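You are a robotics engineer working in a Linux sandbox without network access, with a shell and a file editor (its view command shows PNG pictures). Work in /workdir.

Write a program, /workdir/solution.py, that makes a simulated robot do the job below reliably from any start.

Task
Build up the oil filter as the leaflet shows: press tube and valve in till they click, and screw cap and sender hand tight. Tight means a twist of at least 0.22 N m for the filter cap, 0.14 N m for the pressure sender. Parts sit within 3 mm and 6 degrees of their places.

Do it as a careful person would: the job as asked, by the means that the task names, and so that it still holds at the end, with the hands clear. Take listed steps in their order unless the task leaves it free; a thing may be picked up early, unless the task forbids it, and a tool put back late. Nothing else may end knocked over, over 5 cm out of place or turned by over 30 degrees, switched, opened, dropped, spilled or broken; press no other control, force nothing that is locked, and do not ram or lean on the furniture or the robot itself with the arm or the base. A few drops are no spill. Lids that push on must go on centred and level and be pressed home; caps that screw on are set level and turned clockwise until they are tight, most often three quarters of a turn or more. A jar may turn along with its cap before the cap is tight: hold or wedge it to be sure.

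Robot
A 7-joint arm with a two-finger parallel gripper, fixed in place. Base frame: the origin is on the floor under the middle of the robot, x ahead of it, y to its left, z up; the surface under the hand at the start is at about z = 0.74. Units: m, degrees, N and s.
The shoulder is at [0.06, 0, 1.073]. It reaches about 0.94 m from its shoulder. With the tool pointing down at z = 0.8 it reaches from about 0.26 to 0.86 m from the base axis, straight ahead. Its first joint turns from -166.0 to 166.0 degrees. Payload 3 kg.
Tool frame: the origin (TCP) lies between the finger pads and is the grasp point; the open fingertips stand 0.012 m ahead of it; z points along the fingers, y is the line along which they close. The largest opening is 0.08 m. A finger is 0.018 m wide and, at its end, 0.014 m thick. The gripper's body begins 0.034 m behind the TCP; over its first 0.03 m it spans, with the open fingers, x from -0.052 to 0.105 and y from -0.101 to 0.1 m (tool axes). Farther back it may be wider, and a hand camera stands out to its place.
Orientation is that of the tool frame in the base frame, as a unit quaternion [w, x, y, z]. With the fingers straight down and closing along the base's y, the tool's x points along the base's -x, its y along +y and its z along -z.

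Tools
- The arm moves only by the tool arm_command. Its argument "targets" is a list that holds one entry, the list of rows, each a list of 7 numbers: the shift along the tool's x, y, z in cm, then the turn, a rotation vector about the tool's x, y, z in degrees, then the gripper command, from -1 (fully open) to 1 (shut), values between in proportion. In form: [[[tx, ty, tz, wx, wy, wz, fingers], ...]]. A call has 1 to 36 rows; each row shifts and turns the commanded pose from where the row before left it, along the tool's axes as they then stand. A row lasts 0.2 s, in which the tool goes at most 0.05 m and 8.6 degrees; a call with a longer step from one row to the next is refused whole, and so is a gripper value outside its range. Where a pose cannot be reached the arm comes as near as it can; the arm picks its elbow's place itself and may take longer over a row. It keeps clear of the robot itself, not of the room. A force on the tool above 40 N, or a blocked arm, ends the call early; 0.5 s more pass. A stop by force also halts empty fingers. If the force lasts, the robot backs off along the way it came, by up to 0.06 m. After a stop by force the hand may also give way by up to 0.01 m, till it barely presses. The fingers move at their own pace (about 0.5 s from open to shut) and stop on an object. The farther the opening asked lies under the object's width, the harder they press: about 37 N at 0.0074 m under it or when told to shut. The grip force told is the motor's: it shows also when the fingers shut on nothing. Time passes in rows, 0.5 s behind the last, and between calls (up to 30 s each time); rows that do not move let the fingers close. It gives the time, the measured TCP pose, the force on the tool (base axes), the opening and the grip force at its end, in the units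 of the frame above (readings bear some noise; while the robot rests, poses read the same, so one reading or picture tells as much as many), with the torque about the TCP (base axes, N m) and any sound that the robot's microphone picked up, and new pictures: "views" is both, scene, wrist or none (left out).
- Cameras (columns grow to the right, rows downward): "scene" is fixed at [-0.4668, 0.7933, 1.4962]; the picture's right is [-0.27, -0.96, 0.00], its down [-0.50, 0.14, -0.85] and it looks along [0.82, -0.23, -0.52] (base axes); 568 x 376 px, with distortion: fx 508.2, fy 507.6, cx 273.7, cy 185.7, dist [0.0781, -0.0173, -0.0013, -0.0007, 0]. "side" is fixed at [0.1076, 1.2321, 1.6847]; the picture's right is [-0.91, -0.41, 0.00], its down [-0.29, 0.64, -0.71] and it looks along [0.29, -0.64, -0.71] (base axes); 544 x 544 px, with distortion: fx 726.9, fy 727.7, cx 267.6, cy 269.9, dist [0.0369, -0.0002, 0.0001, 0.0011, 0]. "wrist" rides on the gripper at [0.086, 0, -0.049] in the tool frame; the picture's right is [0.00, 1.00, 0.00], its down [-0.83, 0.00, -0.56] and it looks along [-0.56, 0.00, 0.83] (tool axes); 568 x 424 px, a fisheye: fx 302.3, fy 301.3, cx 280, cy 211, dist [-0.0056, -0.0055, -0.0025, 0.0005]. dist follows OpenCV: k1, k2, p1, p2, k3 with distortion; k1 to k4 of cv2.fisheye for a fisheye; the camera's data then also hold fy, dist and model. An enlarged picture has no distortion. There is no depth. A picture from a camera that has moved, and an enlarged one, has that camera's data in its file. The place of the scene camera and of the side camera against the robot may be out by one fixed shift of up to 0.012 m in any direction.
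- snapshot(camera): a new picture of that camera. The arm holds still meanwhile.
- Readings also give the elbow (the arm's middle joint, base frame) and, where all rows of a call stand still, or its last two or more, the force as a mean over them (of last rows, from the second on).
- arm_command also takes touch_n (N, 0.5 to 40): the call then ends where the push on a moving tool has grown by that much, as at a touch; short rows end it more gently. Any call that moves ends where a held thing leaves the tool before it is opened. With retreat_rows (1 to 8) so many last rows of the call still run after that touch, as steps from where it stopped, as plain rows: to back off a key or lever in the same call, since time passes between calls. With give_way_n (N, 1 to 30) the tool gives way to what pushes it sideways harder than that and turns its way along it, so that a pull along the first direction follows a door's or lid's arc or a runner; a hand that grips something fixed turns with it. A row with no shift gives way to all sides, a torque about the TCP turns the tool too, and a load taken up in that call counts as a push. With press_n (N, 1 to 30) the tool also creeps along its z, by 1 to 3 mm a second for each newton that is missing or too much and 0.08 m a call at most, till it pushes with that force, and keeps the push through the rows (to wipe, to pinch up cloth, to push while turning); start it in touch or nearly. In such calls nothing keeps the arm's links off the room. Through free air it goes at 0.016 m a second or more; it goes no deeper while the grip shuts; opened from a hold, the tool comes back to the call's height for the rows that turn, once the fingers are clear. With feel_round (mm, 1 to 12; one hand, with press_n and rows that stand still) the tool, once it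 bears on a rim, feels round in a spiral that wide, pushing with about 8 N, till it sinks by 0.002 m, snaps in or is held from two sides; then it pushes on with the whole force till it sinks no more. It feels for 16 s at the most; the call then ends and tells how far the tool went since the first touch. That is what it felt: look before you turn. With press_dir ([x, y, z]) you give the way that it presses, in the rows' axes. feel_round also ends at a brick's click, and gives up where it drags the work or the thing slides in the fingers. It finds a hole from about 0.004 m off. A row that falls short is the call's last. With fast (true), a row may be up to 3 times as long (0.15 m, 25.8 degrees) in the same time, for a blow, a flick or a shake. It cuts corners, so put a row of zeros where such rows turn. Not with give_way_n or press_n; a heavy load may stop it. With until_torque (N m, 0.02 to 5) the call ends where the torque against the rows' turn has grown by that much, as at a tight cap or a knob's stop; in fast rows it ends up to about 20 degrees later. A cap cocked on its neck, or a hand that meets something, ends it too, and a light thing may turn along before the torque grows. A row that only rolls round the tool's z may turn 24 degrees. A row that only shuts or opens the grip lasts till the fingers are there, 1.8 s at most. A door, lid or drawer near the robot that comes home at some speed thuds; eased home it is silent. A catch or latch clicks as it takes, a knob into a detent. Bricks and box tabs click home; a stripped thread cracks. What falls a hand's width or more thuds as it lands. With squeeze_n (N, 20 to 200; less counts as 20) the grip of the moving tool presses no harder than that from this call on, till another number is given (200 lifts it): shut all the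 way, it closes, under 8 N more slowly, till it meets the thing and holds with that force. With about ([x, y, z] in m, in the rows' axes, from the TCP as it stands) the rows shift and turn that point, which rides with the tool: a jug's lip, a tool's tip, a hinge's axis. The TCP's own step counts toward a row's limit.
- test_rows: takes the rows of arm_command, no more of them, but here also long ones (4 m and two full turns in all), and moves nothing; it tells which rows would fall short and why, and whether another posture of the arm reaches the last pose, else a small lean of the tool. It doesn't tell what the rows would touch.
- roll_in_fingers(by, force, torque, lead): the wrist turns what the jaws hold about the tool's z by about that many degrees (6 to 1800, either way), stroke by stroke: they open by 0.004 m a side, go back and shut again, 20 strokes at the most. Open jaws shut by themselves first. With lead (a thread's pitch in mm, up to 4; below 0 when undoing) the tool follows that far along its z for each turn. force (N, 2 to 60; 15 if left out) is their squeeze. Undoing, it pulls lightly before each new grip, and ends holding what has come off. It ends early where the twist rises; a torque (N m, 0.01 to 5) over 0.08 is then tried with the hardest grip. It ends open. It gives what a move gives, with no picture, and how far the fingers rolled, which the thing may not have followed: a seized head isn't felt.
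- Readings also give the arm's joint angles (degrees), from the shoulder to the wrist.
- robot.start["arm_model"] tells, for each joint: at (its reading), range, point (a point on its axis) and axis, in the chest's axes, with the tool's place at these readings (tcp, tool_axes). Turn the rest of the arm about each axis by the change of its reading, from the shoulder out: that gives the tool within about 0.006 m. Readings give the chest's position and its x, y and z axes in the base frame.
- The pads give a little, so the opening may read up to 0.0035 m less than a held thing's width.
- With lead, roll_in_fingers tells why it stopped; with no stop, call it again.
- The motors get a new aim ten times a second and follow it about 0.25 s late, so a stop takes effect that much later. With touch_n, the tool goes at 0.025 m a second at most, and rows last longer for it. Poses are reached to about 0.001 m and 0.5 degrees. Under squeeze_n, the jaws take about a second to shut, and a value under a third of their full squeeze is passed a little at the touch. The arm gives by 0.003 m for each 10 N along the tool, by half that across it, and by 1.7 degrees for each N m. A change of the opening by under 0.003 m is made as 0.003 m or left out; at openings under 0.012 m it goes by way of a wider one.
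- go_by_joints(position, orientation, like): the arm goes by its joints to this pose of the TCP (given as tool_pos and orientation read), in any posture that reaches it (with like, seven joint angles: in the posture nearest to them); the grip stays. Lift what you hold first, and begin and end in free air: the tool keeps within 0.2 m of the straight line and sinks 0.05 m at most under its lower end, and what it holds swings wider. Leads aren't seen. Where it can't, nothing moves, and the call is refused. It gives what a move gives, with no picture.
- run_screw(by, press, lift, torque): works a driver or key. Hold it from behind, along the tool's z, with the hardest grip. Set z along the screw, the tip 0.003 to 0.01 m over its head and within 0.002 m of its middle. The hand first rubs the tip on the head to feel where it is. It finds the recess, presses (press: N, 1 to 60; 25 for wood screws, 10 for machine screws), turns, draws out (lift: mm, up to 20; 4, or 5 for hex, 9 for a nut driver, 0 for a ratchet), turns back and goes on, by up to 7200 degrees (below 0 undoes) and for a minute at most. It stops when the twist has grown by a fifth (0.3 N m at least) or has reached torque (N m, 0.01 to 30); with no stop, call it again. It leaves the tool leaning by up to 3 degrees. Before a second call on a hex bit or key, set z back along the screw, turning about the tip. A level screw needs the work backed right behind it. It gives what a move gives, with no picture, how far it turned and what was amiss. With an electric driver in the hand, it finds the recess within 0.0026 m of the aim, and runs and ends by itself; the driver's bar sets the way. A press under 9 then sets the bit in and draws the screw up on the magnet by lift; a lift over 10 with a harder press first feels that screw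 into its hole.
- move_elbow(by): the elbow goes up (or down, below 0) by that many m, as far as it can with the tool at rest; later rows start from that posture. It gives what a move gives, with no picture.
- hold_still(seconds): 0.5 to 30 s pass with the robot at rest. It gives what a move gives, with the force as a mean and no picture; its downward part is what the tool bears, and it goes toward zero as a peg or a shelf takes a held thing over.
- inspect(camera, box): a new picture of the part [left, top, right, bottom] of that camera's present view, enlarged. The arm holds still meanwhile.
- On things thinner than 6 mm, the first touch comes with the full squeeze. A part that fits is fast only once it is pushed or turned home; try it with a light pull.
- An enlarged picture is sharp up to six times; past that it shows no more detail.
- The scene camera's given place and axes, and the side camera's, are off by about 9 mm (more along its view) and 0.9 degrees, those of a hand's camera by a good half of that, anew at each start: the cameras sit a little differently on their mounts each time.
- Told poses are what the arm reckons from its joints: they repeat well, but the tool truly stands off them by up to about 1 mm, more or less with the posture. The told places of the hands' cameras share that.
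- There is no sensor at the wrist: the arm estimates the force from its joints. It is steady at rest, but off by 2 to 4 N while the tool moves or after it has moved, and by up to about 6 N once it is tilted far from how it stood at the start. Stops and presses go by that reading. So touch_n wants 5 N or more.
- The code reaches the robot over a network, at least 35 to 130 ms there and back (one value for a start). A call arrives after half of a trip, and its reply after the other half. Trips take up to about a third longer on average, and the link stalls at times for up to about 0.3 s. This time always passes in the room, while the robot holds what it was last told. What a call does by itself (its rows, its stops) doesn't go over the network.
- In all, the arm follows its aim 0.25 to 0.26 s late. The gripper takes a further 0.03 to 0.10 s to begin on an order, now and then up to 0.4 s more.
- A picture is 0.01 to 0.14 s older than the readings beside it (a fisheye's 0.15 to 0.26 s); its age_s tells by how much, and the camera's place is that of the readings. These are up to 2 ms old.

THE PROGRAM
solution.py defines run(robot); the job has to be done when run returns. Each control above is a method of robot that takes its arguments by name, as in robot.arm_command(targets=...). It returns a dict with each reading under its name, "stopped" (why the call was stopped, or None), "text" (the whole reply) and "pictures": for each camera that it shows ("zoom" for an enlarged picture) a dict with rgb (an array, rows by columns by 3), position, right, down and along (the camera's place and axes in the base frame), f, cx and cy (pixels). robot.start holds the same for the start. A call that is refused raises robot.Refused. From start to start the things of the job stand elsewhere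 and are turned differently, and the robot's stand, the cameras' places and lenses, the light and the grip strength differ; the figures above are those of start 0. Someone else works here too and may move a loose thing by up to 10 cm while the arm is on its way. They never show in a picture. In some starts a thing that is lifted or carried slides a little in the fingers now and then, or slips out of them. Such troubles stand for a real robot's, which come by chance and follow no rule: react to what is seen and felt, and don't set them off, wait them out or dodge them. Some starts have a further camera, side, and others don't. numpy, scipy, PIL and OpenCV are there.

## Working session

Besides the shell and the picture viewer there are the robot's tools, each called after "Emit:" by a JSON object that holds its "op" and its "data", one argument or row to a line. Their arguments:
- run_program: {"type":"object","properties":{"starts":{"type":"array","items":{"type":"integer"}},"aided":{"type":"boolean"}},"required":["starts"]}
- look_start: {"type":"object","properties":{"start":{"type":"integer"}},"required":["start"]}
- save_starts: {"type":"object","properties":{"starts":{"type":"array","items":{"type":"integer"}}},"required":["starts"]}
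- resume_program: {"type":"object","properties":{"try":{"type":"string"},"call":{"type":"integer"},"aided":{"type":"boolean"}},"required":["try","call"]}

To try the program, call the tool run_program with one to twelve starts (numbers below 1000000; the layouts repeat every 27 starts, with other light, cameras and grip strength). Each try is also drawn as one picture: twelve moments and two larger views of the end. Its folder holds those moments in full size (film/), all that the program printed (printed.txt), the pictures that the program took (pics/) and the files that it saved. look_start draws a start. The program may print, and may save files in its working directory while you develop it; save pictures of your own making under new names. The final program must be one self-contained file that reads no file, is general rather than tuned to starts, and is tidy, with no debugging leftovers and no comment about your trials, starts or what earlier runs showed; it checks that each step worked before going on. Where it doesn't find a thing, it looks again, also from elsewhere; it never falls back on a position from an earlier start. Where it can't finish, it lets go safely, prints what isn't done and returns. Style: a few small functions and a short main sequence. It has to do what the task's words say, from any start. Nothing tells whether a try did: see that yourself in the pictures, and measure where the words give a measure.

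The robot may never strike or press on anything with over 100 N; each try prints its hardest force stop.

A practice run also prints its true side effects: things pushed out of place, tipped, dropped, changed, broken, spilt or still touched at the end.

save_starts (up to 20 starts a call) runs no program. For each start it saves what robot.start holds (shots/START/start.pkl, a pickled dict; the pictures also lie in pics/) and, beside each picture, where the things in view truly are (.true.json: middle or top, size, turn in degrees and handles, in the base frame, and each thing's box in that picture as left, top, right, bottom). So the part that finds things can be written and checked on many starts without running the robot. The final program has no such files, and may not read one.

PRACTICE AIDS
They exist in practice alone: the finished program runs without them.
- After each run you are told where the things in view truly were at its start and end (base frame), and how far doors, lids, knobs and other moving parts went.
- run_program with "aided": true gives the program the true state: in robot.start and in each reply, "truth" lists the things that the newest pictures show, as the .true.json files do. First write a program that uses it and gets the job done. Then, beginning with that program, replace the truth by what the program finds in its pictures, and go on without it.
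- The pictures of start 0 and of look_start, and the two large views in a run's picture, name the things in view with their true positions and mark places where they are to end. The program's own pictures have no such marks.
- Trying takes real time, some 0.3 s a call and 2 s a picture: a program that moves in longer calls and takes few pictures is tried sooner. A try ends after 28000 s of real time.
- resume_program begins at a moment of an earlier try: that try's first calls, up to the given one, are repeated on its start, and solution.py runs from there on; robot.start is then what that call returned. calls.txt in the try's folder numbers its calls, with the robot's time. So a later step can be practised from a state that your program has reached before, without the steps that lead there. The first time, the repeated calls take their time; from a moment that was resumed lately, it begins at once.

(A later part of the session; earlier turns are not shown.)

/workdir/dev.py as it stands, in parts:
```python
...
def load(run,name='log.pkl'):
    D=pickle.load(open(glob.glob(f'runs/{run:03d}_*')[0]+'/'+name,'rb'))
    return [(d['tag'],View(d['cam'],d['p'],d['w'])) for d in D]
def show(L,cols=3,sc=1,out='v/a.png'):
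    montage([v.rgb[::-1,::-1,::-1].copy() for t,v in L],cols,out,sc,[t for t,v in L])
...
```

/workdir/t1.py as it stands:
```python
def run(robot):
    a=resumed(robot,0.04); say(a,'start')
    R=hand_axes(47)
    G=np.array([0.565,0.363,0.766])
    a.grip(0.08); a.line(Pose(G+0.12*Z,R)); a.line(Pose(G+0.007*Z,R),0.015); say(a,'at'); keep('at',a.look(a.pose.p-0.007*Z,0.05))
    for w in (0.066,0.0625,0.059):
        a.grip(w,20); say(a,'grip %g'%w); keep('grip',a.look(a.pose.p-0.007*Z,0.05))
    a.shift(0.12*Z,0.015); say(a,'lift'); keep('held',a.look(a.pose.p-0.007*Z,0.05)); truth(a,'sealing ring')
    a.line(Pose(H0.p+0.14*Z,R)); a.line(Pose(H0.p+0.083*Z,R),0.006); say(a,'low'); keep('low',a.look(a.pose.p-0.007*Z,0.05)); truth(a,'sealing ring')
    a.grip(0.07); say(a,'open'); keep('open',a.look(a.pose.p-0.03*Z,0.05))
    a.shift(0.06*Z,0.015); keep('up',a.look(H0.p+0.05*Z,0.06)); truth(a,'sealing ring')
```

View /workdir/v/a.png

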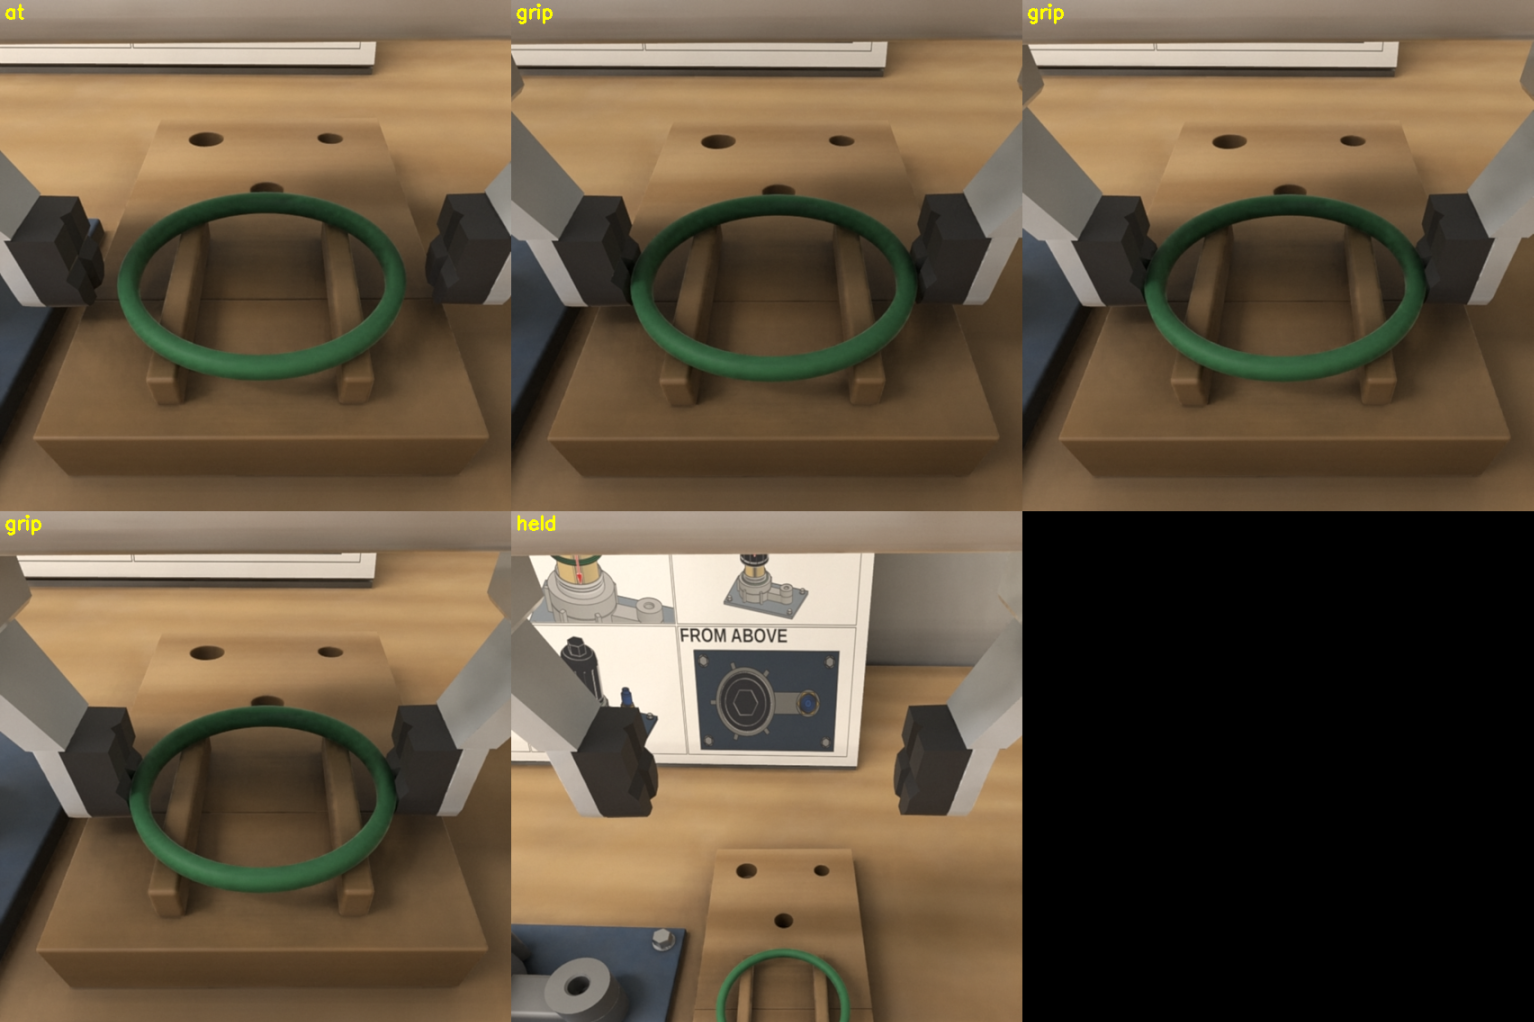

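```bash
cd /workdir && ls && cat mk.sh && cat src/a_base.py && cat src/b_fit.py
```

```text
cal0.pkl
dev.py
exp_common.py
exp_fmt.py
g1.py
g2.py
k1.py
k2.py
lib0.py
mk.sh
mont.py
pics
runs
shots
solution.py
src
start0
summ.py
t1.py
v
cat src/a_base.py src/b_fit.py src/c_arm.py exp_common.py t1.py > solution.py
import numpy as np
import cv2
from scipy import ndimage
from scipy.spatial.transform import Rotation

MM = 0.001
X, Y, Z = np.eye(3)


class Trouble(Exception):
    """A step did not work out."""


# ---------------------------------------------------------------- geometry

def unit(v):
    v = np.asarray(v, float)
    return v / np.linalg.norm(v, axis=-1, keepdims=True)


def turn(axis, degrees):
    return Rotation.from_rotvec(unit(axis) * np.radians(degrees)).as_matrix()


def heading(degrees):
    return np.array([np.cos(np.radians(degrees)), np.sin(np.radians(degrees)), 0.0])


def bearing(v):
    return float(np.degrees(np.arctan2(v[1], v[0])))


def angle_between(a, b):
    return float(np.degrees(np.arccos(np.clip(unit(a) @ unit(b), -1, 1))))


def frame(z, x):
    """The axes whose third is z and whose first is as near to x as can be."""
    z = unit(z)
    x = unit(x - z * (z @ x))
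    return np.column_stack([x, np.cross(z, x), z])


class Pose:
    """A place p and axes R; pose @ pose chains them, pose @ points maps points."""

    def __init__(self, p=(0, 0, 0), R=np.eye(3)):
        self.p, self.R = np.array(p, float), np.array(R, float)

    def __matmul__(self, other):
        if isinstance(other, Pose):
            return Pose(self.p + self.R @ other.p, self.R @ other.R)
        return np.asarray(other) @ self.R.T + self.p

    @property
    def inv(self):
        return Pose(-self.R.T @ self.p, self.R.T)

    @property
    def z(self):
        return self.R[:, 2]

    def shifted(self, by):
        return Pose(self.p + by, self.R)

    def nudged(self, step):
        """Shifted by step[:3] and turned about its own place by the rotation vector step[3:]."""
        return Pose(self.p + step[:3], Rotation.from_rotvec(step[3:]).as_matrix() @ self.R)

    def step_to(self, other):
        return np.r_[other.p - self.p, Rotation.from_matrix(other.R @ self.R.T).as_rotvec()]


def hand_axes(yaw, tilt=0.0):
    """Fingers down with the camera facing along yaw, then tipped forward by tilt."""
    return turn(Z, yaw) @ turn(Y, -tilt) @ np.diag([-1.0, 1.0, -1.0])


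# ---------------------------------------------------------------- kinematics

class Kinematics:
    def __init__(self, start):
        model, chest = start["arm_model"], np.array(start["chest position"])
        self.zero = np.radians(model["at"])
        self.low, self.high = np.radians(model["range"]).T
        self.points, self.axes = np.array(model["point"]) + chest, unit(model["axis"])
        tool_axes = Rotation.from_matrix(np.array(model["tool_axes"]).T).as_matrix()
        self.tool = Pose(np.array(model["tcp"]) + chest, tool_axes)
        self.shoulder = self.points[1]

    def chain(self, q):
        """The tool's pose, and a point and the axis of each joint."""
        turns = Rotation.from_rotvec(self.axes * (q - self.zero)[:, None]).as_matrix()
        link, points, axes = Pose(), [], []
        for point, axis, R in zip(self.points, self.axes, turns):
            points.append(link @ point)
            axes.append(link.R @ axis)
            link = link @ Pose(point - R @ point, R)
        return link @ self.tool, np.array(points), np.array(axes)

    def margin(self, q):
        """Degrees left to the nearest joint limit."""
        return float(np.degrees(np.minimum(q - self.low, self.high - q).min()))

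    def solve(self, goal, q, ease=True):
        """Joint angles near q that reach the goal, or None; ease lets them drift off their limits."""
        weights = np.r_[1, 1, 1, 0.3, 0.3, 0.3]
        for i in range(60):
            tool, points, axes = self.chain(q)
            error = tool.step_to(goal) * weights
            if np.linalg.norm(error) < 2e-4 and (i > 14 or not ease):
                return q
            J = np.vstack([np.cross(axes, tool.p - points).T, axes.T]) * weights[:, None]
            inverse = J.T @ np.linalg.inv(J @ J.T + 1e-4 * np.eye(6))
            step = inverse @ error
            if ease and i < 14:
                push = np.maximum(0, self.low + 0.6 - q) - np.maximum(0, q - self.high + 0.6)
                push[[2, 4]] -= q[[2, 4]] * [0.25, 0.05]
                step += push - inverse @ (J @ push)
            q = np.clip(q + step * min(1, 0.4 / np.abs(step).max()), self.low, self.high)
        return None

    def posture(self, goal):
        """An elbow-up posture for the goal, or None."""
        wrist = goal.p - 0.2 * goal.z - self.shoulder
        if np.linalg.norm(wrist) > 0.8:
            return None
        q = np.radians([bearing(wrist), 15, 0, 115, 0, 50, 0])
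        tool = self.chain(q)[0]
        upright = Rotation.align_vectors([tool.z], [goal.z])[0].as_matrix()
        offset = tool.R.T @ upright @ goal.R[:, 0]
        middle = (self.low[6] + self.high[6]) / 2
        q[6] = (np.arctan2(offset[1], offset[0]) - middle + np.pi) % (2 * np.pi) - np.pi + middle
        return self.solve(goal, np.clip(q, self.low, self.high))


# ---------------------------------------------------------------- shapes

class Round:
    """A cone or cylinder about an upright axis; sizes in mm. rims names the edges worth seeking."""

    def __init__(self, z0, z1, r0, r1=None, bore=0.0, at=(0, 0), rims="01sb"):
        self.z0, self.z1, self.r0, self.bore = z0 * MM, z1 * MM, r0 * MM, bore * MM
        self.r1 = self.r0 if r1 is None else r1 * MM
        self.at, self.rims = np.array([*at, 0]) * MM, rims

    def distance(self, P):
        """About how far the points lie outside (below 0: inside)."""
        r, z = np.hypot(P[..., 0] - self.at[0], P[..., 1] - self.at[1]), P[..., 2]
        side = r - np.interp(z, [self.z0, self.z1], [self.r0, self.r1])
        if self.bore:
            side = np.maximum(side, self.bore - r)
        return outside(side, np.maximum(self.z0 - z, z - self.z1))

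    def edges(self, eye):
        circles = {"0": (self.r0, self.z0), "1": (self.r1, self.z1), "b": (self.bore, self.z1)}
        found = [circle(self.at + z * Z, r) for key, (r, z) in circles.items() if key in self.rims and r]
        to_eye = eye - self.at
        slope = (self.r1 - self.r0) / (self.z1 - self.z0)
        cosine = (self.r0 + slope * (to_eye[2] - self.z0)) / np.hypot(*to_eye[:2])
        if "s" in self.rims and abs(cosine) < 1:
            for sign in (-1, 1):
                out = heading(bearing(to_eye) + sign * np.degrees(np.arccos(cosine)))
                found.append(line(self.at + self.z0 * Z + self.r0 * out, self.at + self.z1 * Z + self.r1 * out))
        return found


class Prism:
    """An upright prism on a convex outline that runs anticlockwise; sizes in mm."""

    def __init__(self, z0, z1, outline, rims="01s"):
        self.z0, self.z1, self.rims = z0 * MM, z1 * MM, rims
        self.corners = np.c_[np.array(outline) * MM, np.zeros(len(outline))]
        self.normals = unit(np.cross(np.roll(self.corners, -1, 0) - self.corners, Z))

    def distance(self, P):
        side = (P @ self.normals.T - (self.corners * self.normals).sum(1)).max(-1)
        return outside(side, np.maximum(self.z0 - P[..., 2], P[..., 2] - self.z1))

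    def edges(self, eye):
        found = []
        for a, b in zip(self.corners, np.roll(self.corners, -1, 0)):
            ends = {"0": (a + self.z0 * Z, b + self.z0 * Z), "1": (a + self.z1 * Z, b + self.z1 * Z),
                    "s": (a + self.z0 * Z, a + self.z1 * Z)}
            found += [line(*ends[key]) for key in self.rims]
        return found


def outside(side, end):
    return np.hypot(np.maximum(side, 0), np.maximum(end, 0)) + np.minimum(np.maximum(side, end), 0)


def block(x0, x1, y0, y1, z0, z1, rims=""):
    return Prism(z0, z1, [(x0, y0), (x1, y0), (x1, y1), (x0, y1)], rims)


def hexagon(z0, z1, across_flats, rims="01s"):
    return Prism(z0, z1, [heading(60 * k)[:2] * across_flats / np.sqrt(3) for k in range(6)], rims)


def circle(centre, radius):
    """Points round a level circle, and its directions there."""
    a = np.linspace(0, 2 * np.pi, int(np.clip(radius / MM * 4, 24, 90)), endpoint=False)
    out = np.c_[np.cos(a), np.sin(a), 0 * a]
    return centre + radius * out, np.cross(Z, out)


def line(a, b):
    count = int(np.clip(np.linalg.norm(b - a) / (1.5 * MM), 1, 40))
    share = (np.arange(count)[:, None] + 0.5) / count
    return a + share * (b - a), np.tile(unit(b - a), (count, 1))


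def distance_to(shape, P):
    return np.min([piece.distance(P) for piece in shape], axis=0)


def hidden(shape, P, eye, reach=0.1):
    """Which points the shape hides from the eye (all in the shape's frame)."""
    steps = np.r_[0.8, 1.5, np.arange(2.5, reach / MM, 1.5)] * MM
    rays = P[:, None] + unit(eye - P)[:, None] * steps[:, None]
    return (distance_to(shape, rays) < -0.1 * MM).any(1)


# ---------------------------------------------------------------- pictures

CAMERA = Pose([0.086, 0, -0.049], frame(np.array([-0.5617, 0, 0.8273]), Y))


class View:
    """A picture of the hand's camera with the pose and opening of the hand that took it."""

    def __init__(self, picture, tool_pos, width):
        self.lens, self.rgb, self.width = picture, picture["rgb"], width
        axes = np.column_stack([picture[key] for key in ("right", "down", "along")])
        self.tool = Pose(tool_pos, Rotation.from_matrix(axes).as_matrix() @ CAMERA.R.T)
        self.soft = cv2.GaussianBlur(np.log(self.rgb.astype(np.float32) + 25), (0, 0), 0.9)

    def pixels(self, P, mount):
        return lens_pixels(self.lens, (self.tool @ mount).inv @ P)

    def contrast(self, spots, normals, reach):
        """How sharply the colour changes at each pixel along the normals, from -reach to reach."""
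        along = np.arange(-reach - 1, reach + 2)[None, :, None] * normals[:, None]
        total = 0
        for side in (-1.5, 0, 1.5):
            grid = (spots[:, None] + along + side * normals[:, None, ::-1] * [1, -1]).astype(np.float32)
            total = total + cv2.remap(self.soft, grid[..., 0], grid[..., 1], cv2.INTER_LINEAR,
                                      borderMode=cv2.BORDER_REPLICATE)
        return np.linalg.norm(total[:, 2:] - total[:, :-2], axis=2) / 6


def lens_pixels(lens, P):
    """Where points, given in the camera's frame, show in its picture."""
    flat = P[..., :2] / np.maximum(P[..., 2:], 1e-3)
    if lens.get("model") == "fisheye":
        r = np.linalg.norm(P[..., :2], axis=-1, keepdims=True) + 1e-9
        angle = np.arctan2(r, P[..., 2:])
        flat = P[..., :2] / r * angle * np.polyval([*lens["dist"][::-1], 1], angle ** 2)
    return flat * [lens["f"], lens.get("fy", lens["f"])] + [lens["cx"], lens["cy"]]


def fingers(width):
    """The fingers as blocks in the tool's frame."""
    half = width / 2 / MM
    return [block(-10, 10, *sorted([side * (half + a), side * (half + b)]), z0, z1)
            for side in (-1, 1) for a, b, z0, z1 in ((-1, 15, -10, 13), (6, 28, -36, -8))]


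def visible_edges(shape, pose, view, mount, others=()):
    """Points on the shape's edges that the view shows, and their directions, in the shape's frame."""
    eye = (view.tool @ mount).p
    found = [edge for piece in shape for edge in piece.edges(pose.inv @ eye)]
    P, T = (np.vstack(column) for column in zip(*found))
    spots = view.pixels(pose @ P, mount)
    keep = ((spots > 4) & (spots < np.array(view.rgb.shape[1::-1]) - 5)).all(1)
    for blocker, place in ((shape, pose), (fingers(view.width), view.tool), *others):
        keep[keep] = ~hidden(blocker, place.inv @ (pose @ P[keep]), place.inv @ eye)
    return P[keep], T[keep]


def align(scene, views, size, spread, prior=None):
    """Moves a model's edges onto those of the pictures.

    scene(x) gives the shape, its pose and the camera's mount for `size` parameters x, which are 0
    at the first guess and of the order of 1 at the most. spread (m) is how far the edges may be off.
    Returns x and the share of the edges that were found.
    """
    x, score = np.zeros(size), 0.0
    for blur in np.geomspace(1, 0.08, 6):
        shape, pose, mount = scene(x)
        tracks = [Track(scene, x, view, spread * blur) for view in views]
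        tracks = [track for track in tracks if len(track.slopes)]
        if not tracks:
            return x, 0.0
        step = np.zeros(size)
        for _ in range(6):
            A, b = np.eye(size) * 0.5, -0.5 * x
            for track in tracks:
                aim, weight = track.pull(step)
                A = A + track.slopes.T @ (track.slopes * weight[:, None])
                b = b + track.slopes.T @ (aim * weight)
            step = np.linalg.solve(A, b)
        x = x + step
        score = np.concatenate([track.found(step) for track in tracks]).mean()
    return x, score


class Track:
    """The contrast across a model's edges in one view, and how the edges move with the parameters."""

    def __init__(self, scene, x, view, spread):
        shape, pose, mount = scene(x)
        P, T = visible_edges(shape, pose, view, mount)
        self.slopes = np.zeros((len(P), len(x)))
        if not len(P):
            return
        self.spots = view.pixels(pose @ P, mount)
        normals = unit(view.pixels(pose @ (P + 1e-4 * T), mount) - self.spots)[:, ::-1] * [1, -1]
        for k, dx in enumerate(np.eye(len(x)) * 1e-3):
            _, moved, remounted = scene(x + dx)
            self.slopes[:, k] = ((view.pixels(moved @ P, remounted) - self.spots) * normals).sum(1) * 1e3
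        self.sigma = max(1.0, spread * view.lens["f"] / np.linalg.norm((view.tool @ mount).p - pose.p))
        reach = int(3 * self.sigma + 3)
        self.offsets = np.arange(-reach, reach + 1)
        contrast = view.contrast(self.spots, normals, reach)
        peaks = ndimage.maximum_filter1d(contrast, 5, axis=1)
        self.strength = (contrast / (peaks + 1e-6)) ** 6 * peaks ** 2 / (peaks ** 2 + 0.04 ** 2)

    def pull(self, step):
        """Where each edge point is drawn to (pixels), and how firmly."""
        near = self.strength * np.exp(-0.5 * ((self.offsets - (self.slopes @ step)[:, None]) / self.sigma) ** 2)
        total = near.sum(1) + 1e-9
        return near @ self.offsets / total, total / (total + 0.5) / self.sigma ** 2

    def found(self, step):
        near = np.abs(self.offsets - (self.slopes @ step)[:, None]) < 1.6
        return (self.strength * near).max(1) > 0.3
```

```bash
cd /workdir && cat src/c_arm.py && cat exp_common.py && cat t1.py && cat dev.py && cat mont.py
```

```text
# ---------------------------------------------------------------- the arm

OPEN = 0.08


class Arm:
    def __init__(self, robot):
        self.robot, self.kin = robot, Kinematics(robot.start)
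        self.mount, self.opening = CAMERA, OPEN
        self.lens = robot.start["pictures"]["wrist"]
        self.note(robot.start)

    def note(self, reply):
        w, x, y, z = reply["orientation"]
        self.pose = Pose(reply["tool_pos"], Rotation.from_quat([x, y, z, w]).as_matrix())
        self.q, self.width = np.radians(reply["joint angles"]), reply["width"]
        self.force, self.torque = np.array(reply["force"]), np.array(reply["wrist_torque"])
        self.stopped, self.text = reply["stopped"], reply["text"]

    def send(self, steps, **options):
        """Runs steps (shift in m and turn in radians, in the tool's axes) till they end or are stopped."""
        fingers_at = float(np.clip(1 - 2 * self.opening / OPEN, -1, 1))
        rows = [[*(step * np.r_[[100] * 3, [180 / np.pi] * 3]).tolist(), fingers_at] for step in steps]
        for i in range(0, len(rows), 36):
            self.note(self.robot.arm_command(targets=[rows[i:i + 36]], **options))
            if self.stopped:
                break

    def line(self, goal, pace=0.03, spin=7.0, rest=0, **options):
        """Moves the tool straight to the goal, by at most pace (m) and spin (degrees) a row."""
        whole = self.pose.step_to(goal)
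        count = int(max(np.linalg.norm(whole[:3]) / pace, np.degrees(np.linalg.norm(whole[3:])) / spin)) + 1
        steps = [(whole.reshape(2, 3) @ self.pose.nudged(whole * k / count).R).ravel() / count for k in range(count)]
        self.send(steps + [np.zeros(6)] * rest, **options)

    def shift(self, by, pace=0.03, **options):
        self.line(self.pose.shifted(by), pace, **options)

    def swing(self, goal, q):
        """Moves by the joints to the goal, in the posture q."""
        x, y, z, w = Rotation.from_matrix(goal.R).as_quat().tolist()
        self.note(self.robot.go_by_joints(position=goal.p.tolist(), orientation=[w, x, y, z],
                                          like=np.degrees(q).tolist()))

    def grip(self, opening, squeeze=200):
        self.opening = opening
        self.send([np.zeros(6)] * 3, squeeze_n=squeeze)

    def look(self, at=None, radius=None):
        """A picture of the hand's camera: all that it sees, or enlarged round a point."""
        if at is None:
            return View(self.robot.snapshot(camera="wrist")["pictures"]["wrist"], self.pose.p, self.width)
        seen = (self.pose @ self.mount).inv @ at
        middle = lens_pixels(self.lens, seen)
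        half = self.lens["f"] * np.arctan2(radius, np.linalg.norm(seen))
        size = np.array(self.lens["rgb"].shape[1::-1])
        box = np.r_[np.clip(middle - half, 0, size - 20), np.clip(middle + half, 20, size)]
        reply = self.robot.inspect(camera="wrist", box=box.round().astype(int).tolist())
        return View(reply["pictures"]["zoom"], self.pose.p, self.width)
import pickle
np.set_printoptions(precision=4,suppress=True,linewidth=170)
LOG=[]
def keep(tag,v):
    LOG.append(dict(tag=tag,cam=v.lens,p=v.tool.p,w=v.width)); pickle.dump(LOG,open('log.pkl','wb')); return v
def say(a,tag):
    extra=[l for l in a.text.split('\n') if not l.startswith(('t:','tool_pos','orient','force:','wrist_t','width','grasp_f','joint','elbow','chest'))]
    t=[l for l in a.text.split('\n') if l.startswith(('t:','grasp_f'))]
    print(tag,t,'p',a.pose.p,'F',a.force,'T',a.torque,'w',a.width,'|',a.stopped,extra)
def go(a,goal):
    q=a.kin.posture(goal); a.swing(goal,q)
def side(a,P,half,cam='side'):
    c=a.robot.start['pictures'][cam] if 'pictures' in a.robot.start and cam in a.robot.start['pictures'] else SIDE[cam]
    C=Pose(c['position'],np.column_stack([c['right'],c['down'],c['along']])); s=C.inv@np.array(P)
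    u,v=s[:2]/s[2]*c['f']+[c['cx'],c['cy']]; h=half*c['f']/s[2]
    a.robot.inspect(camera=cam,box=[int(u-h),int(v-h),int(u+h),int(v+h)])
SIDE={'scene':{"position": [-0.4668, 0.7933, 1.4962], "right": [-0.2709, -0.9626, 0.0], "down": [-0.5038, 0.1418, -0.8521], "along": [0.8203, -0.2308, -0.5233], "f": 508.2, "cx": 273.7, "cy": 185.7},'side':{"position": [0.1076, 1.2321, 1.6847], "right": [-0.9105, -0.4135, 0.0], "down": [-0.2924, 0.6439, -0.707], "along": [0.2924, -0.6438, -0.7072], "f": 726.9, "cx": 267.6, "cy": 269.9}}
H0=Pose([0.44139,0.49112,0.73955],turn(Z,-44.44))
M0=CAMERA.nudged(np.array([-4.38,-3.92,1.86,-3.41,4.92,-7.43])*MM)
def viewpose(target,dist,yaw,pitch):
    R=hand_axes(yaw,55.8-pitch); c=Pose((0,0,0),R)@CAMERA
    return Pose(np.array(target)-c.z*dist-c.p,R)
KIN0={'arm_model':{'at': [77.58, -14.65, 2.47, 129.91, 0.71, 64.74, 79.66], 'range': [[-164.0, 164.0], [-99.0, 99.0], [-164.0, 164.0], [6.0, 174.0], [-164.0, 164.0], [-33.0, 179.0], [-209.0, 119.0]], 'point': [[0.06, 0.0, 0.0], [0.06, 0.0, 0.0], [0.0428, -0.078, 0.3057], [0.0565, 0.0006, 0.3266], [0.1241, 0.377, 0.2372], [0.1241, 0.377, 0.2372], [0.1398, 0.4636, 0.1302]], 'axis': [[0.0, 0.0, 1.0], [-0.9766, 0.215, 0.0], [-0.0544, -0.247, 0.9675], [-0.9847, 0.1742, -0.0109], [0.1621, 0.8896, -0.427], [-0.9838, 0.1794, 0.0004], [-0.0004, -0.0003, -1.0]], 'tcp': [0.1398, 0.4636, 0.0302], 'tool_axes': [[-1.0, -0.0001, 0.0004], [-0.0001, 1.0, -0.0003], [-0.0004, -0.0003, -1.0]]},'chest position':[-0.0002, 0.0001, 1.0729]}
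def resumed(robot,opening):
    print('start keys',list(robot.start), list(robot.start.get('pictures',{})))
    if 'arm_model' not in robot.start: robot.start['arm_model']=KIN0['arm_model']
    if 'wrist' not in robot.start.get('pictures',{}):
        r=robot.snapshot(camera='wrist'); robot.start.setdefault('pictures',{})['wrist']=r['pictures']['wrist']
    a=Arm(robot); a.mount=M0; a.opening=opening; return a
def truth(a,name):
    r=a.robot.snapshot(camera='side')
    for t in r['truth']:
        if t['name']==name: print('   TRUTH',t); return t
def press(a,top,R):
    a.grip(0); a.line(Pose(top+0.017*Z,R),0.01); say(a,'above')
    a.shift(-0.012*Z,0.002,touch_n=7); say(a,'touch')
    for n in (12,16,19,22,24,26,28,30):
        a.send([np.zeros(6)]*5,press_n=n); say(a,'press %d'%n)
        if 'heard' in a.text: break
    a.shift(0.04*Z,0.005); say(a,'up')
def say(a,tag):
    extra=[l.replace('mean force','mf')[:70] for l in a.text.split('\n') if not l.startswith(('t:','tool_pos','orient','force:','wrist_t','width','grasp_f','joint','elbow','chest','stopped','stops so','mean'))]
    g=[l.split(' ')[1] for l in a.text.split('\n') if l.startswith(('t:','grasp_f'))]
    print(tag,'t/g',*g,'p',a.pose.p,'F',a.force,'T',a.torque,'w',a.width,'|',(a.stopped or '')[:70],*extra)
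def unload(a):
    for k in range(4):
        if a.force[2]<2.5: break
        a.shift(a.force[2]*0.0005*Z,0.003); say(a,' unload')
def pressin(a):
    for n in (10,16,19,22,24,26,28,30):
        a.send([np.zeros(6)]*5,press_n=n); say(a,'press %d'%n)
        if 'heard' in a.text: break
    unload(a)
def need(ok):
    if not ok: raise SystemExit('stop')
def run(robot):
    a=resumed(robot,0.04); say(a,'start')
    R=hand_axes(47)
    G=np.array([0.565,0.363,0.766])
    a.grip(0.08); a.line(Pose(G+0.12*Z,R)); a.line(Pose(G+0.007*Z,R),0.015); say(a,'at'); keep('at',a.look(a.pose.p-0.007*Z,0.05))
    for w in (0.066,0.0625,0.059):
        a.grip(w,20); say(a,'grip %g'%w); keep('grip',a.look(a.pose.p-0.007*Z,0.05))
    a.shift(0.12*Z,0.015); say(a,'lift'); keep('held',a.look(a.pose.p-0.007*Z,0.05)); truth(a,'sealing ring')
    a.line(Pose(H0.p+0.14*Z,R)); a.line(Pose(H0.p+0.083*Z,R),0.006); say(a,'low'); keep('low',a.look(a.pose.p-0.007*Z,0.05)); truth(a,'sealing ring')
    a.grip(0.07); say(a,'open'); keep('open',a.look(a.pose.p-0.03*Z,0.05))
    a.shift(0.06*Z,0.015); keep('up',a.look(H0.p+0.05*Z,0.06)); truth(a,'sealing ring')
import pickle,glob,json,time
for f in ('a_base','b_fit'): exec(open(f'src/{f}.py').read())
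from mont import montage
np.set_printoptions(precision=2,suppress=True,linewidth=170)
def draw(view,items,mount,scale=2):
    im=cv2.resize(view.rgb[...,::-1],None,fx=scale,fy=scale,interpolation=cv2.INTER_CUBIC)
    for shape,pose in items:
        P,T=visible_edges(shape,pose,view,mount)
        for u in view.pixels(pose@P,mount):
            cv2.circle(im,tuple(int(round(c*8)) for c in (u+0.5)*scale-0.5),8,(0,0,255),-1,cv2.LINE_AA,3)
    return im
def backproject(view,uv,z,mount=CAMERA):
    c=view.tool@mount; L=view.lens
    d=c.R@np.array([(uv[0]-L['cx'])/L['f'],(uv[1]-L['cy'])/L['f'],1]); return c.p+d*(z-c.p[2])/d[2]
class DimTrack(Track):
    def __init__(self,scene,x,view,spread):
        shape,pose,mount=scene(x); eye=pose.inv@(view.tool@mount).p
        def pts(sh): return [np.vstack(c) for c in zip(*[e for p in sh for e in p.edges(eye)])]
        P,T=pts(shape); spots=view.pixels(pose@P,mount)
        keep=((spots>4)&(spots<np.array(view.rgb.shape[1::-1])-5)).all(1)
        for b,pl in ((shape,pose),(fingers(view.width),view.tool)):
            keep[keep]=~hidden(b,pl.inv@(pose@P[keep]),pl.inv@(view.tool@mount).p)
        n0=len(P);P,T=P[keep],T[keep]; self.spots=spots[keep]; self.slopes=np.zeros((len(P),len(x)))
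        if not len(P): return
        normals=unit(view.pixels(pose@(P+1e-4*T),mount)-self.spots)[:,::-1]*[1,-1]
        for k,dx in enumerate(np.eye(len(x))*1e-3):
            for sg in (1,-1):
                s2,p2,m2=scene(x+sg*dx); P2=pts(s2)[0]
                if len(P2)==n0: break
            self.slopes[:,k]=sg*((view.pixels(p2@P2[keep],m2)-self.spots)*normals).sum(1)*1e3
        self.sigma=max(1.0,spread*view.lens['f']/np.linalg.norm((view.tool@mount).p-pose.p))
        reach=int(3*self.sigma+3); self.offsets=np.arange(-reach,reach+1)
        contrast=view.contrast(self.spots,normals,reach); peaks=ndimage.maximum_filter1d(contrast,5,axis=1)
        self.strength=(contrast/(peaks+1e-6))**6*peaks**2/(peaks**2+0.04**2)
def align_dims(scene,views,n,spread):
    global Track
    old=Track; Track=DimTrack
    try: return align(scene,views,n,spread)
    finally: Track=old
def load(run,name='log.pkl'):
    D=pickle.load(open(glob.glob(f'runs/{run:03d}_*')[0]+'/'+name,'rb'))
    return [(d['tag'],View(d['cam'],d['p'],d['w'])) for d in D]
def show(L,cols=3,sc=1,out='v/a.png'):
    montage([v.rgb[::-1,::-1,::-1].copy() for t,v in L],cols,out,sc,[t for t,v in L])
H0=Pose([0.44139,0.49112,0.73955],turn(Z,-44.44))
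M0=CAMERA.nudged(np.array([-4.38,-3.92,1.86,-3.41,4.92,-7.43])*MM)
import sys, cv2, numpy as np
def montage(files, cols, out, scale=1.0, labels=None):
    ims=[cv2.imread(f) if isinstance(f,str) else f for f in files]
    h=max(i.shape[0] for i in ims); w=max(i.shape[1] for i in ims)
    rows=(len(ims)+cols-1)//cols
    M=np.zeros((rows*h,cols*w,3),np.uint8)
    for k,i in enumerate(ims):
        i=i.copy()
        if labels: cv2.putText(i,str(labels[k]),(5,20),0,0.7,(0,255,255),2)
        M[(k//cols)*h:(k//cols)*h+i.shape[0],(k%cols)*w:(k%cols)*w+i.shape[1]]=i
    if scale!=1: M=cv2.resize(M,None,fx=scale,fy=scale,interpolation=cv2.INTER_AREA if scale<1 else cv2.INTER_CUBIC)
    cv2.imwrite(out,M)
if __name__=='__main__':
    out=sys.argv[1]; cols=int(sys.argv[2]); sc=float(sys.argv[3]); fs=sys.argv[4:]
    montage(fs,cols,out,sc,[f.split('/')[-1][:-4] for f in fs])
```

View /workdir/start0/pics/000_side.png

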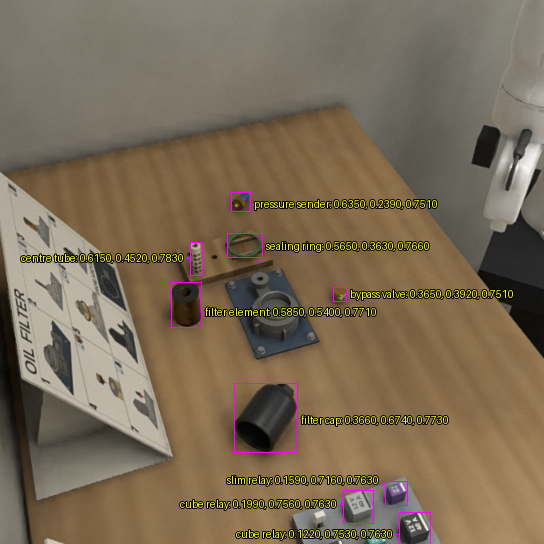

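```bash
cd /workdir && ls runs runs/013_* runs/013_*/pics && cat runs/013_*/printed.txt && cat shots/0/pics/*side.true.json | head -80
```

```text
runs:
003_start0
004_start0
005_start0
006_start0
007_start0
008_start0
009_start0
010_start0
011_start0
012_start0
013_start0

runs/013_start0:
calls.txt
film
film.png
log.pkl
pics
printed.txt
solution.py

runs/013_start0/pics:
110_side.json
110_side.png
111_wrist.json
111_wrist.png
116_zoom.json
116_zoom.png
118_zoom.json
118_zoom.png
121_zoom.json
121_zoom.png
123_zoom.json
123_zoom.png
125_zoom.json
125_zoom.png
126_side.json
126_side.png
130_zoom.json
130_zoom.png
131_side.json
131_side.png
133_zoom.json
133_zoom.png
135_zoom.json
135_zoom.png
136_side.json
136_side.png
start keys ['stopped', 'text', 't', 'tool_pos', 'orientation', 'force', 'wrist_torque', 'width', 'grasp_force', 'joint angles', 'elbow', 'chest position', 'chest axes', 'taken', 'truth', 'pictures', 'arm_model'] ['side']
start t/g p [0.4414 0.4914 0.8825] F [ 1.5 -1.2  0.1] T [ 0.08  0.2  -0.06] w 0.0397 |  taken
at t/g 128.4 0.0 p [0.5652 0.363  0.7732] F [ 2.1 -1.6  0.8] T [ 0.02  0.2  -0.08] w 0.0797 | 
grip 0.066 t/g 129.8 0.0 p [0.5651 0.363  0.7733] F [ 2.  -1.6  0.6] T [ 0.02  0.2  -0.09] w 0.0656 | 
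grip 0.0625 t/g 131.6 1.1 p [0.5651 0.3631 0.7733] F [ 2.  -1.7  0.6] T [ 0.03  0.19 -0.09] w 0.0624 | 
grip 0.059 t/g 133.0 0.8 p [0.5651 0.363  0.7733] F [ 2.  -1.6  0.4] T [ 0.03  0.2  -0.09] w 0.0589 | 
lift t/g 135.4 0.0 p [0.565  0.3634 0.8933] F [ 1.  -0.6 -0.6] T [ 0.04  0.13 -0.15] w 0.0583 | 
   TRUTH {'name': 'sealing ring', 'centre': [0.565, 0.363, 0.766], 'size': [0.064, 0.064, 0.004], 'yaw': -43.0, 'tilt': 0, 'foot_top_z': [0.764, 0.768]}
low t/g 139.9 0.2 p [0.4419 0.4915 0.8229] F [ 1.2 -0.1  1.4] T [-0.08  0.05 -0.12] w 0.0583 | 
   TRUTH {'name': 'sealing ring', 'centre': [0.565, 0.363, 0.766], 'size': [0.064, 0.064, 0.004], 'yaw': -43.0, 'tilt': 0, 'foot_top_z': [0.764, 0.768]}
open t/g 141.4 0.1 p [0.4419 0.4914 0.823 ] F [ 1.1 -0.1  1.3] T [-0.07  0.05 -0.11] w 0.0705 | 
   TRUTH {'name': 'sealing ring', 'centre': [0.565, 0.363, 0.766], 'size': [0.064, 0.064, 0.004], 'yaw': -43.0, 'tilt': 0, 'foot_top_z': [0.764, 0.768]}
{"time_s": 0.0, "things": [{"name": "filter element", "centre": [0.585, 0.54, 0.771], "size": [0.046, 0.046, 0.062], "yaw": 90.0, "tilt": 0, "foot_top_z": [0.74, 0.802], "box": [171, 282, 201, 327]}, {"name": "sealing ring", "centre": [0.565, 0.363, 0.766], "size": [0.064, 0.064, 0.004], "yaw": -43.0, "tilt": 0, "foot_top_z": [0.764, 0.768], "box": [227, 233, 262, 257]}, {"name": "centre tube", "centre": [0.615, 0.452, 0.783], "size": [0.018, 0.018, 0.074], "yaw": -43.0, "tilt": 0, "foot_top_z": [0.746, 0.82], "box": [190, 242, 202, 275]}, {"name": "bypass valve", "centre": [0.365, 0.392, 0.751], "size": [0.022, 0.022, 0.022], "yaw": -59.0, "tilt": 0, "foot_top_z": [0.74, 0.761], "box": [333, 287, 346, 301]}, {"name": "filter cap", "centre": [0.366, 0.674, 0.773], "size": [0.067, 0.067, 0.093], "yaw": -95.0, "tilt": 90, "foot_top_z":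 [0.74, 0.807], "box": [234, 383, 297, 452]}, {"name": "pressure sender", "centre": [0.635, 0.239, 0.751], "size": [0.028, 0.024, 0.049], "yaw": -2.0, "tilt": 96, "foot_top_z": [0.737, 0.766], "box": [231, 192, 250, 211]}, {"name": "slim relay", "centre": [0.159, 0.716, 0.763], "size": [0.015, 0.023, 0.038], "yaw": -45.0, "tilt": 0, "foot_top_z": [0.744, 0.782], "box": [385, 481, 407, 505]}, {"name": "cube relay", "centre": [0.122, 0.753, 0.763], "size": [0.028, 0.028, 0.038], "yaw": -45.0, "tilt": 0, "foot_top_z": [0.744, 0.782], "box": [399, 512, 430, 547]}, {"name": "cube relay", "centre": [0.199, 0.756, 0.763], "size": [0.028, 0.028, 0.038], "yaw": -45.0, "tilt": 0, "foot_top_z": [0.744, 0.782], "box": [343, 490, 373, 523]}]}
```

```bash
cd /workdir && python -c "
exec(open('dev.py').read())
L=load(13); show(L[:6],3,0.8)
"
```

```text
(no output)
```

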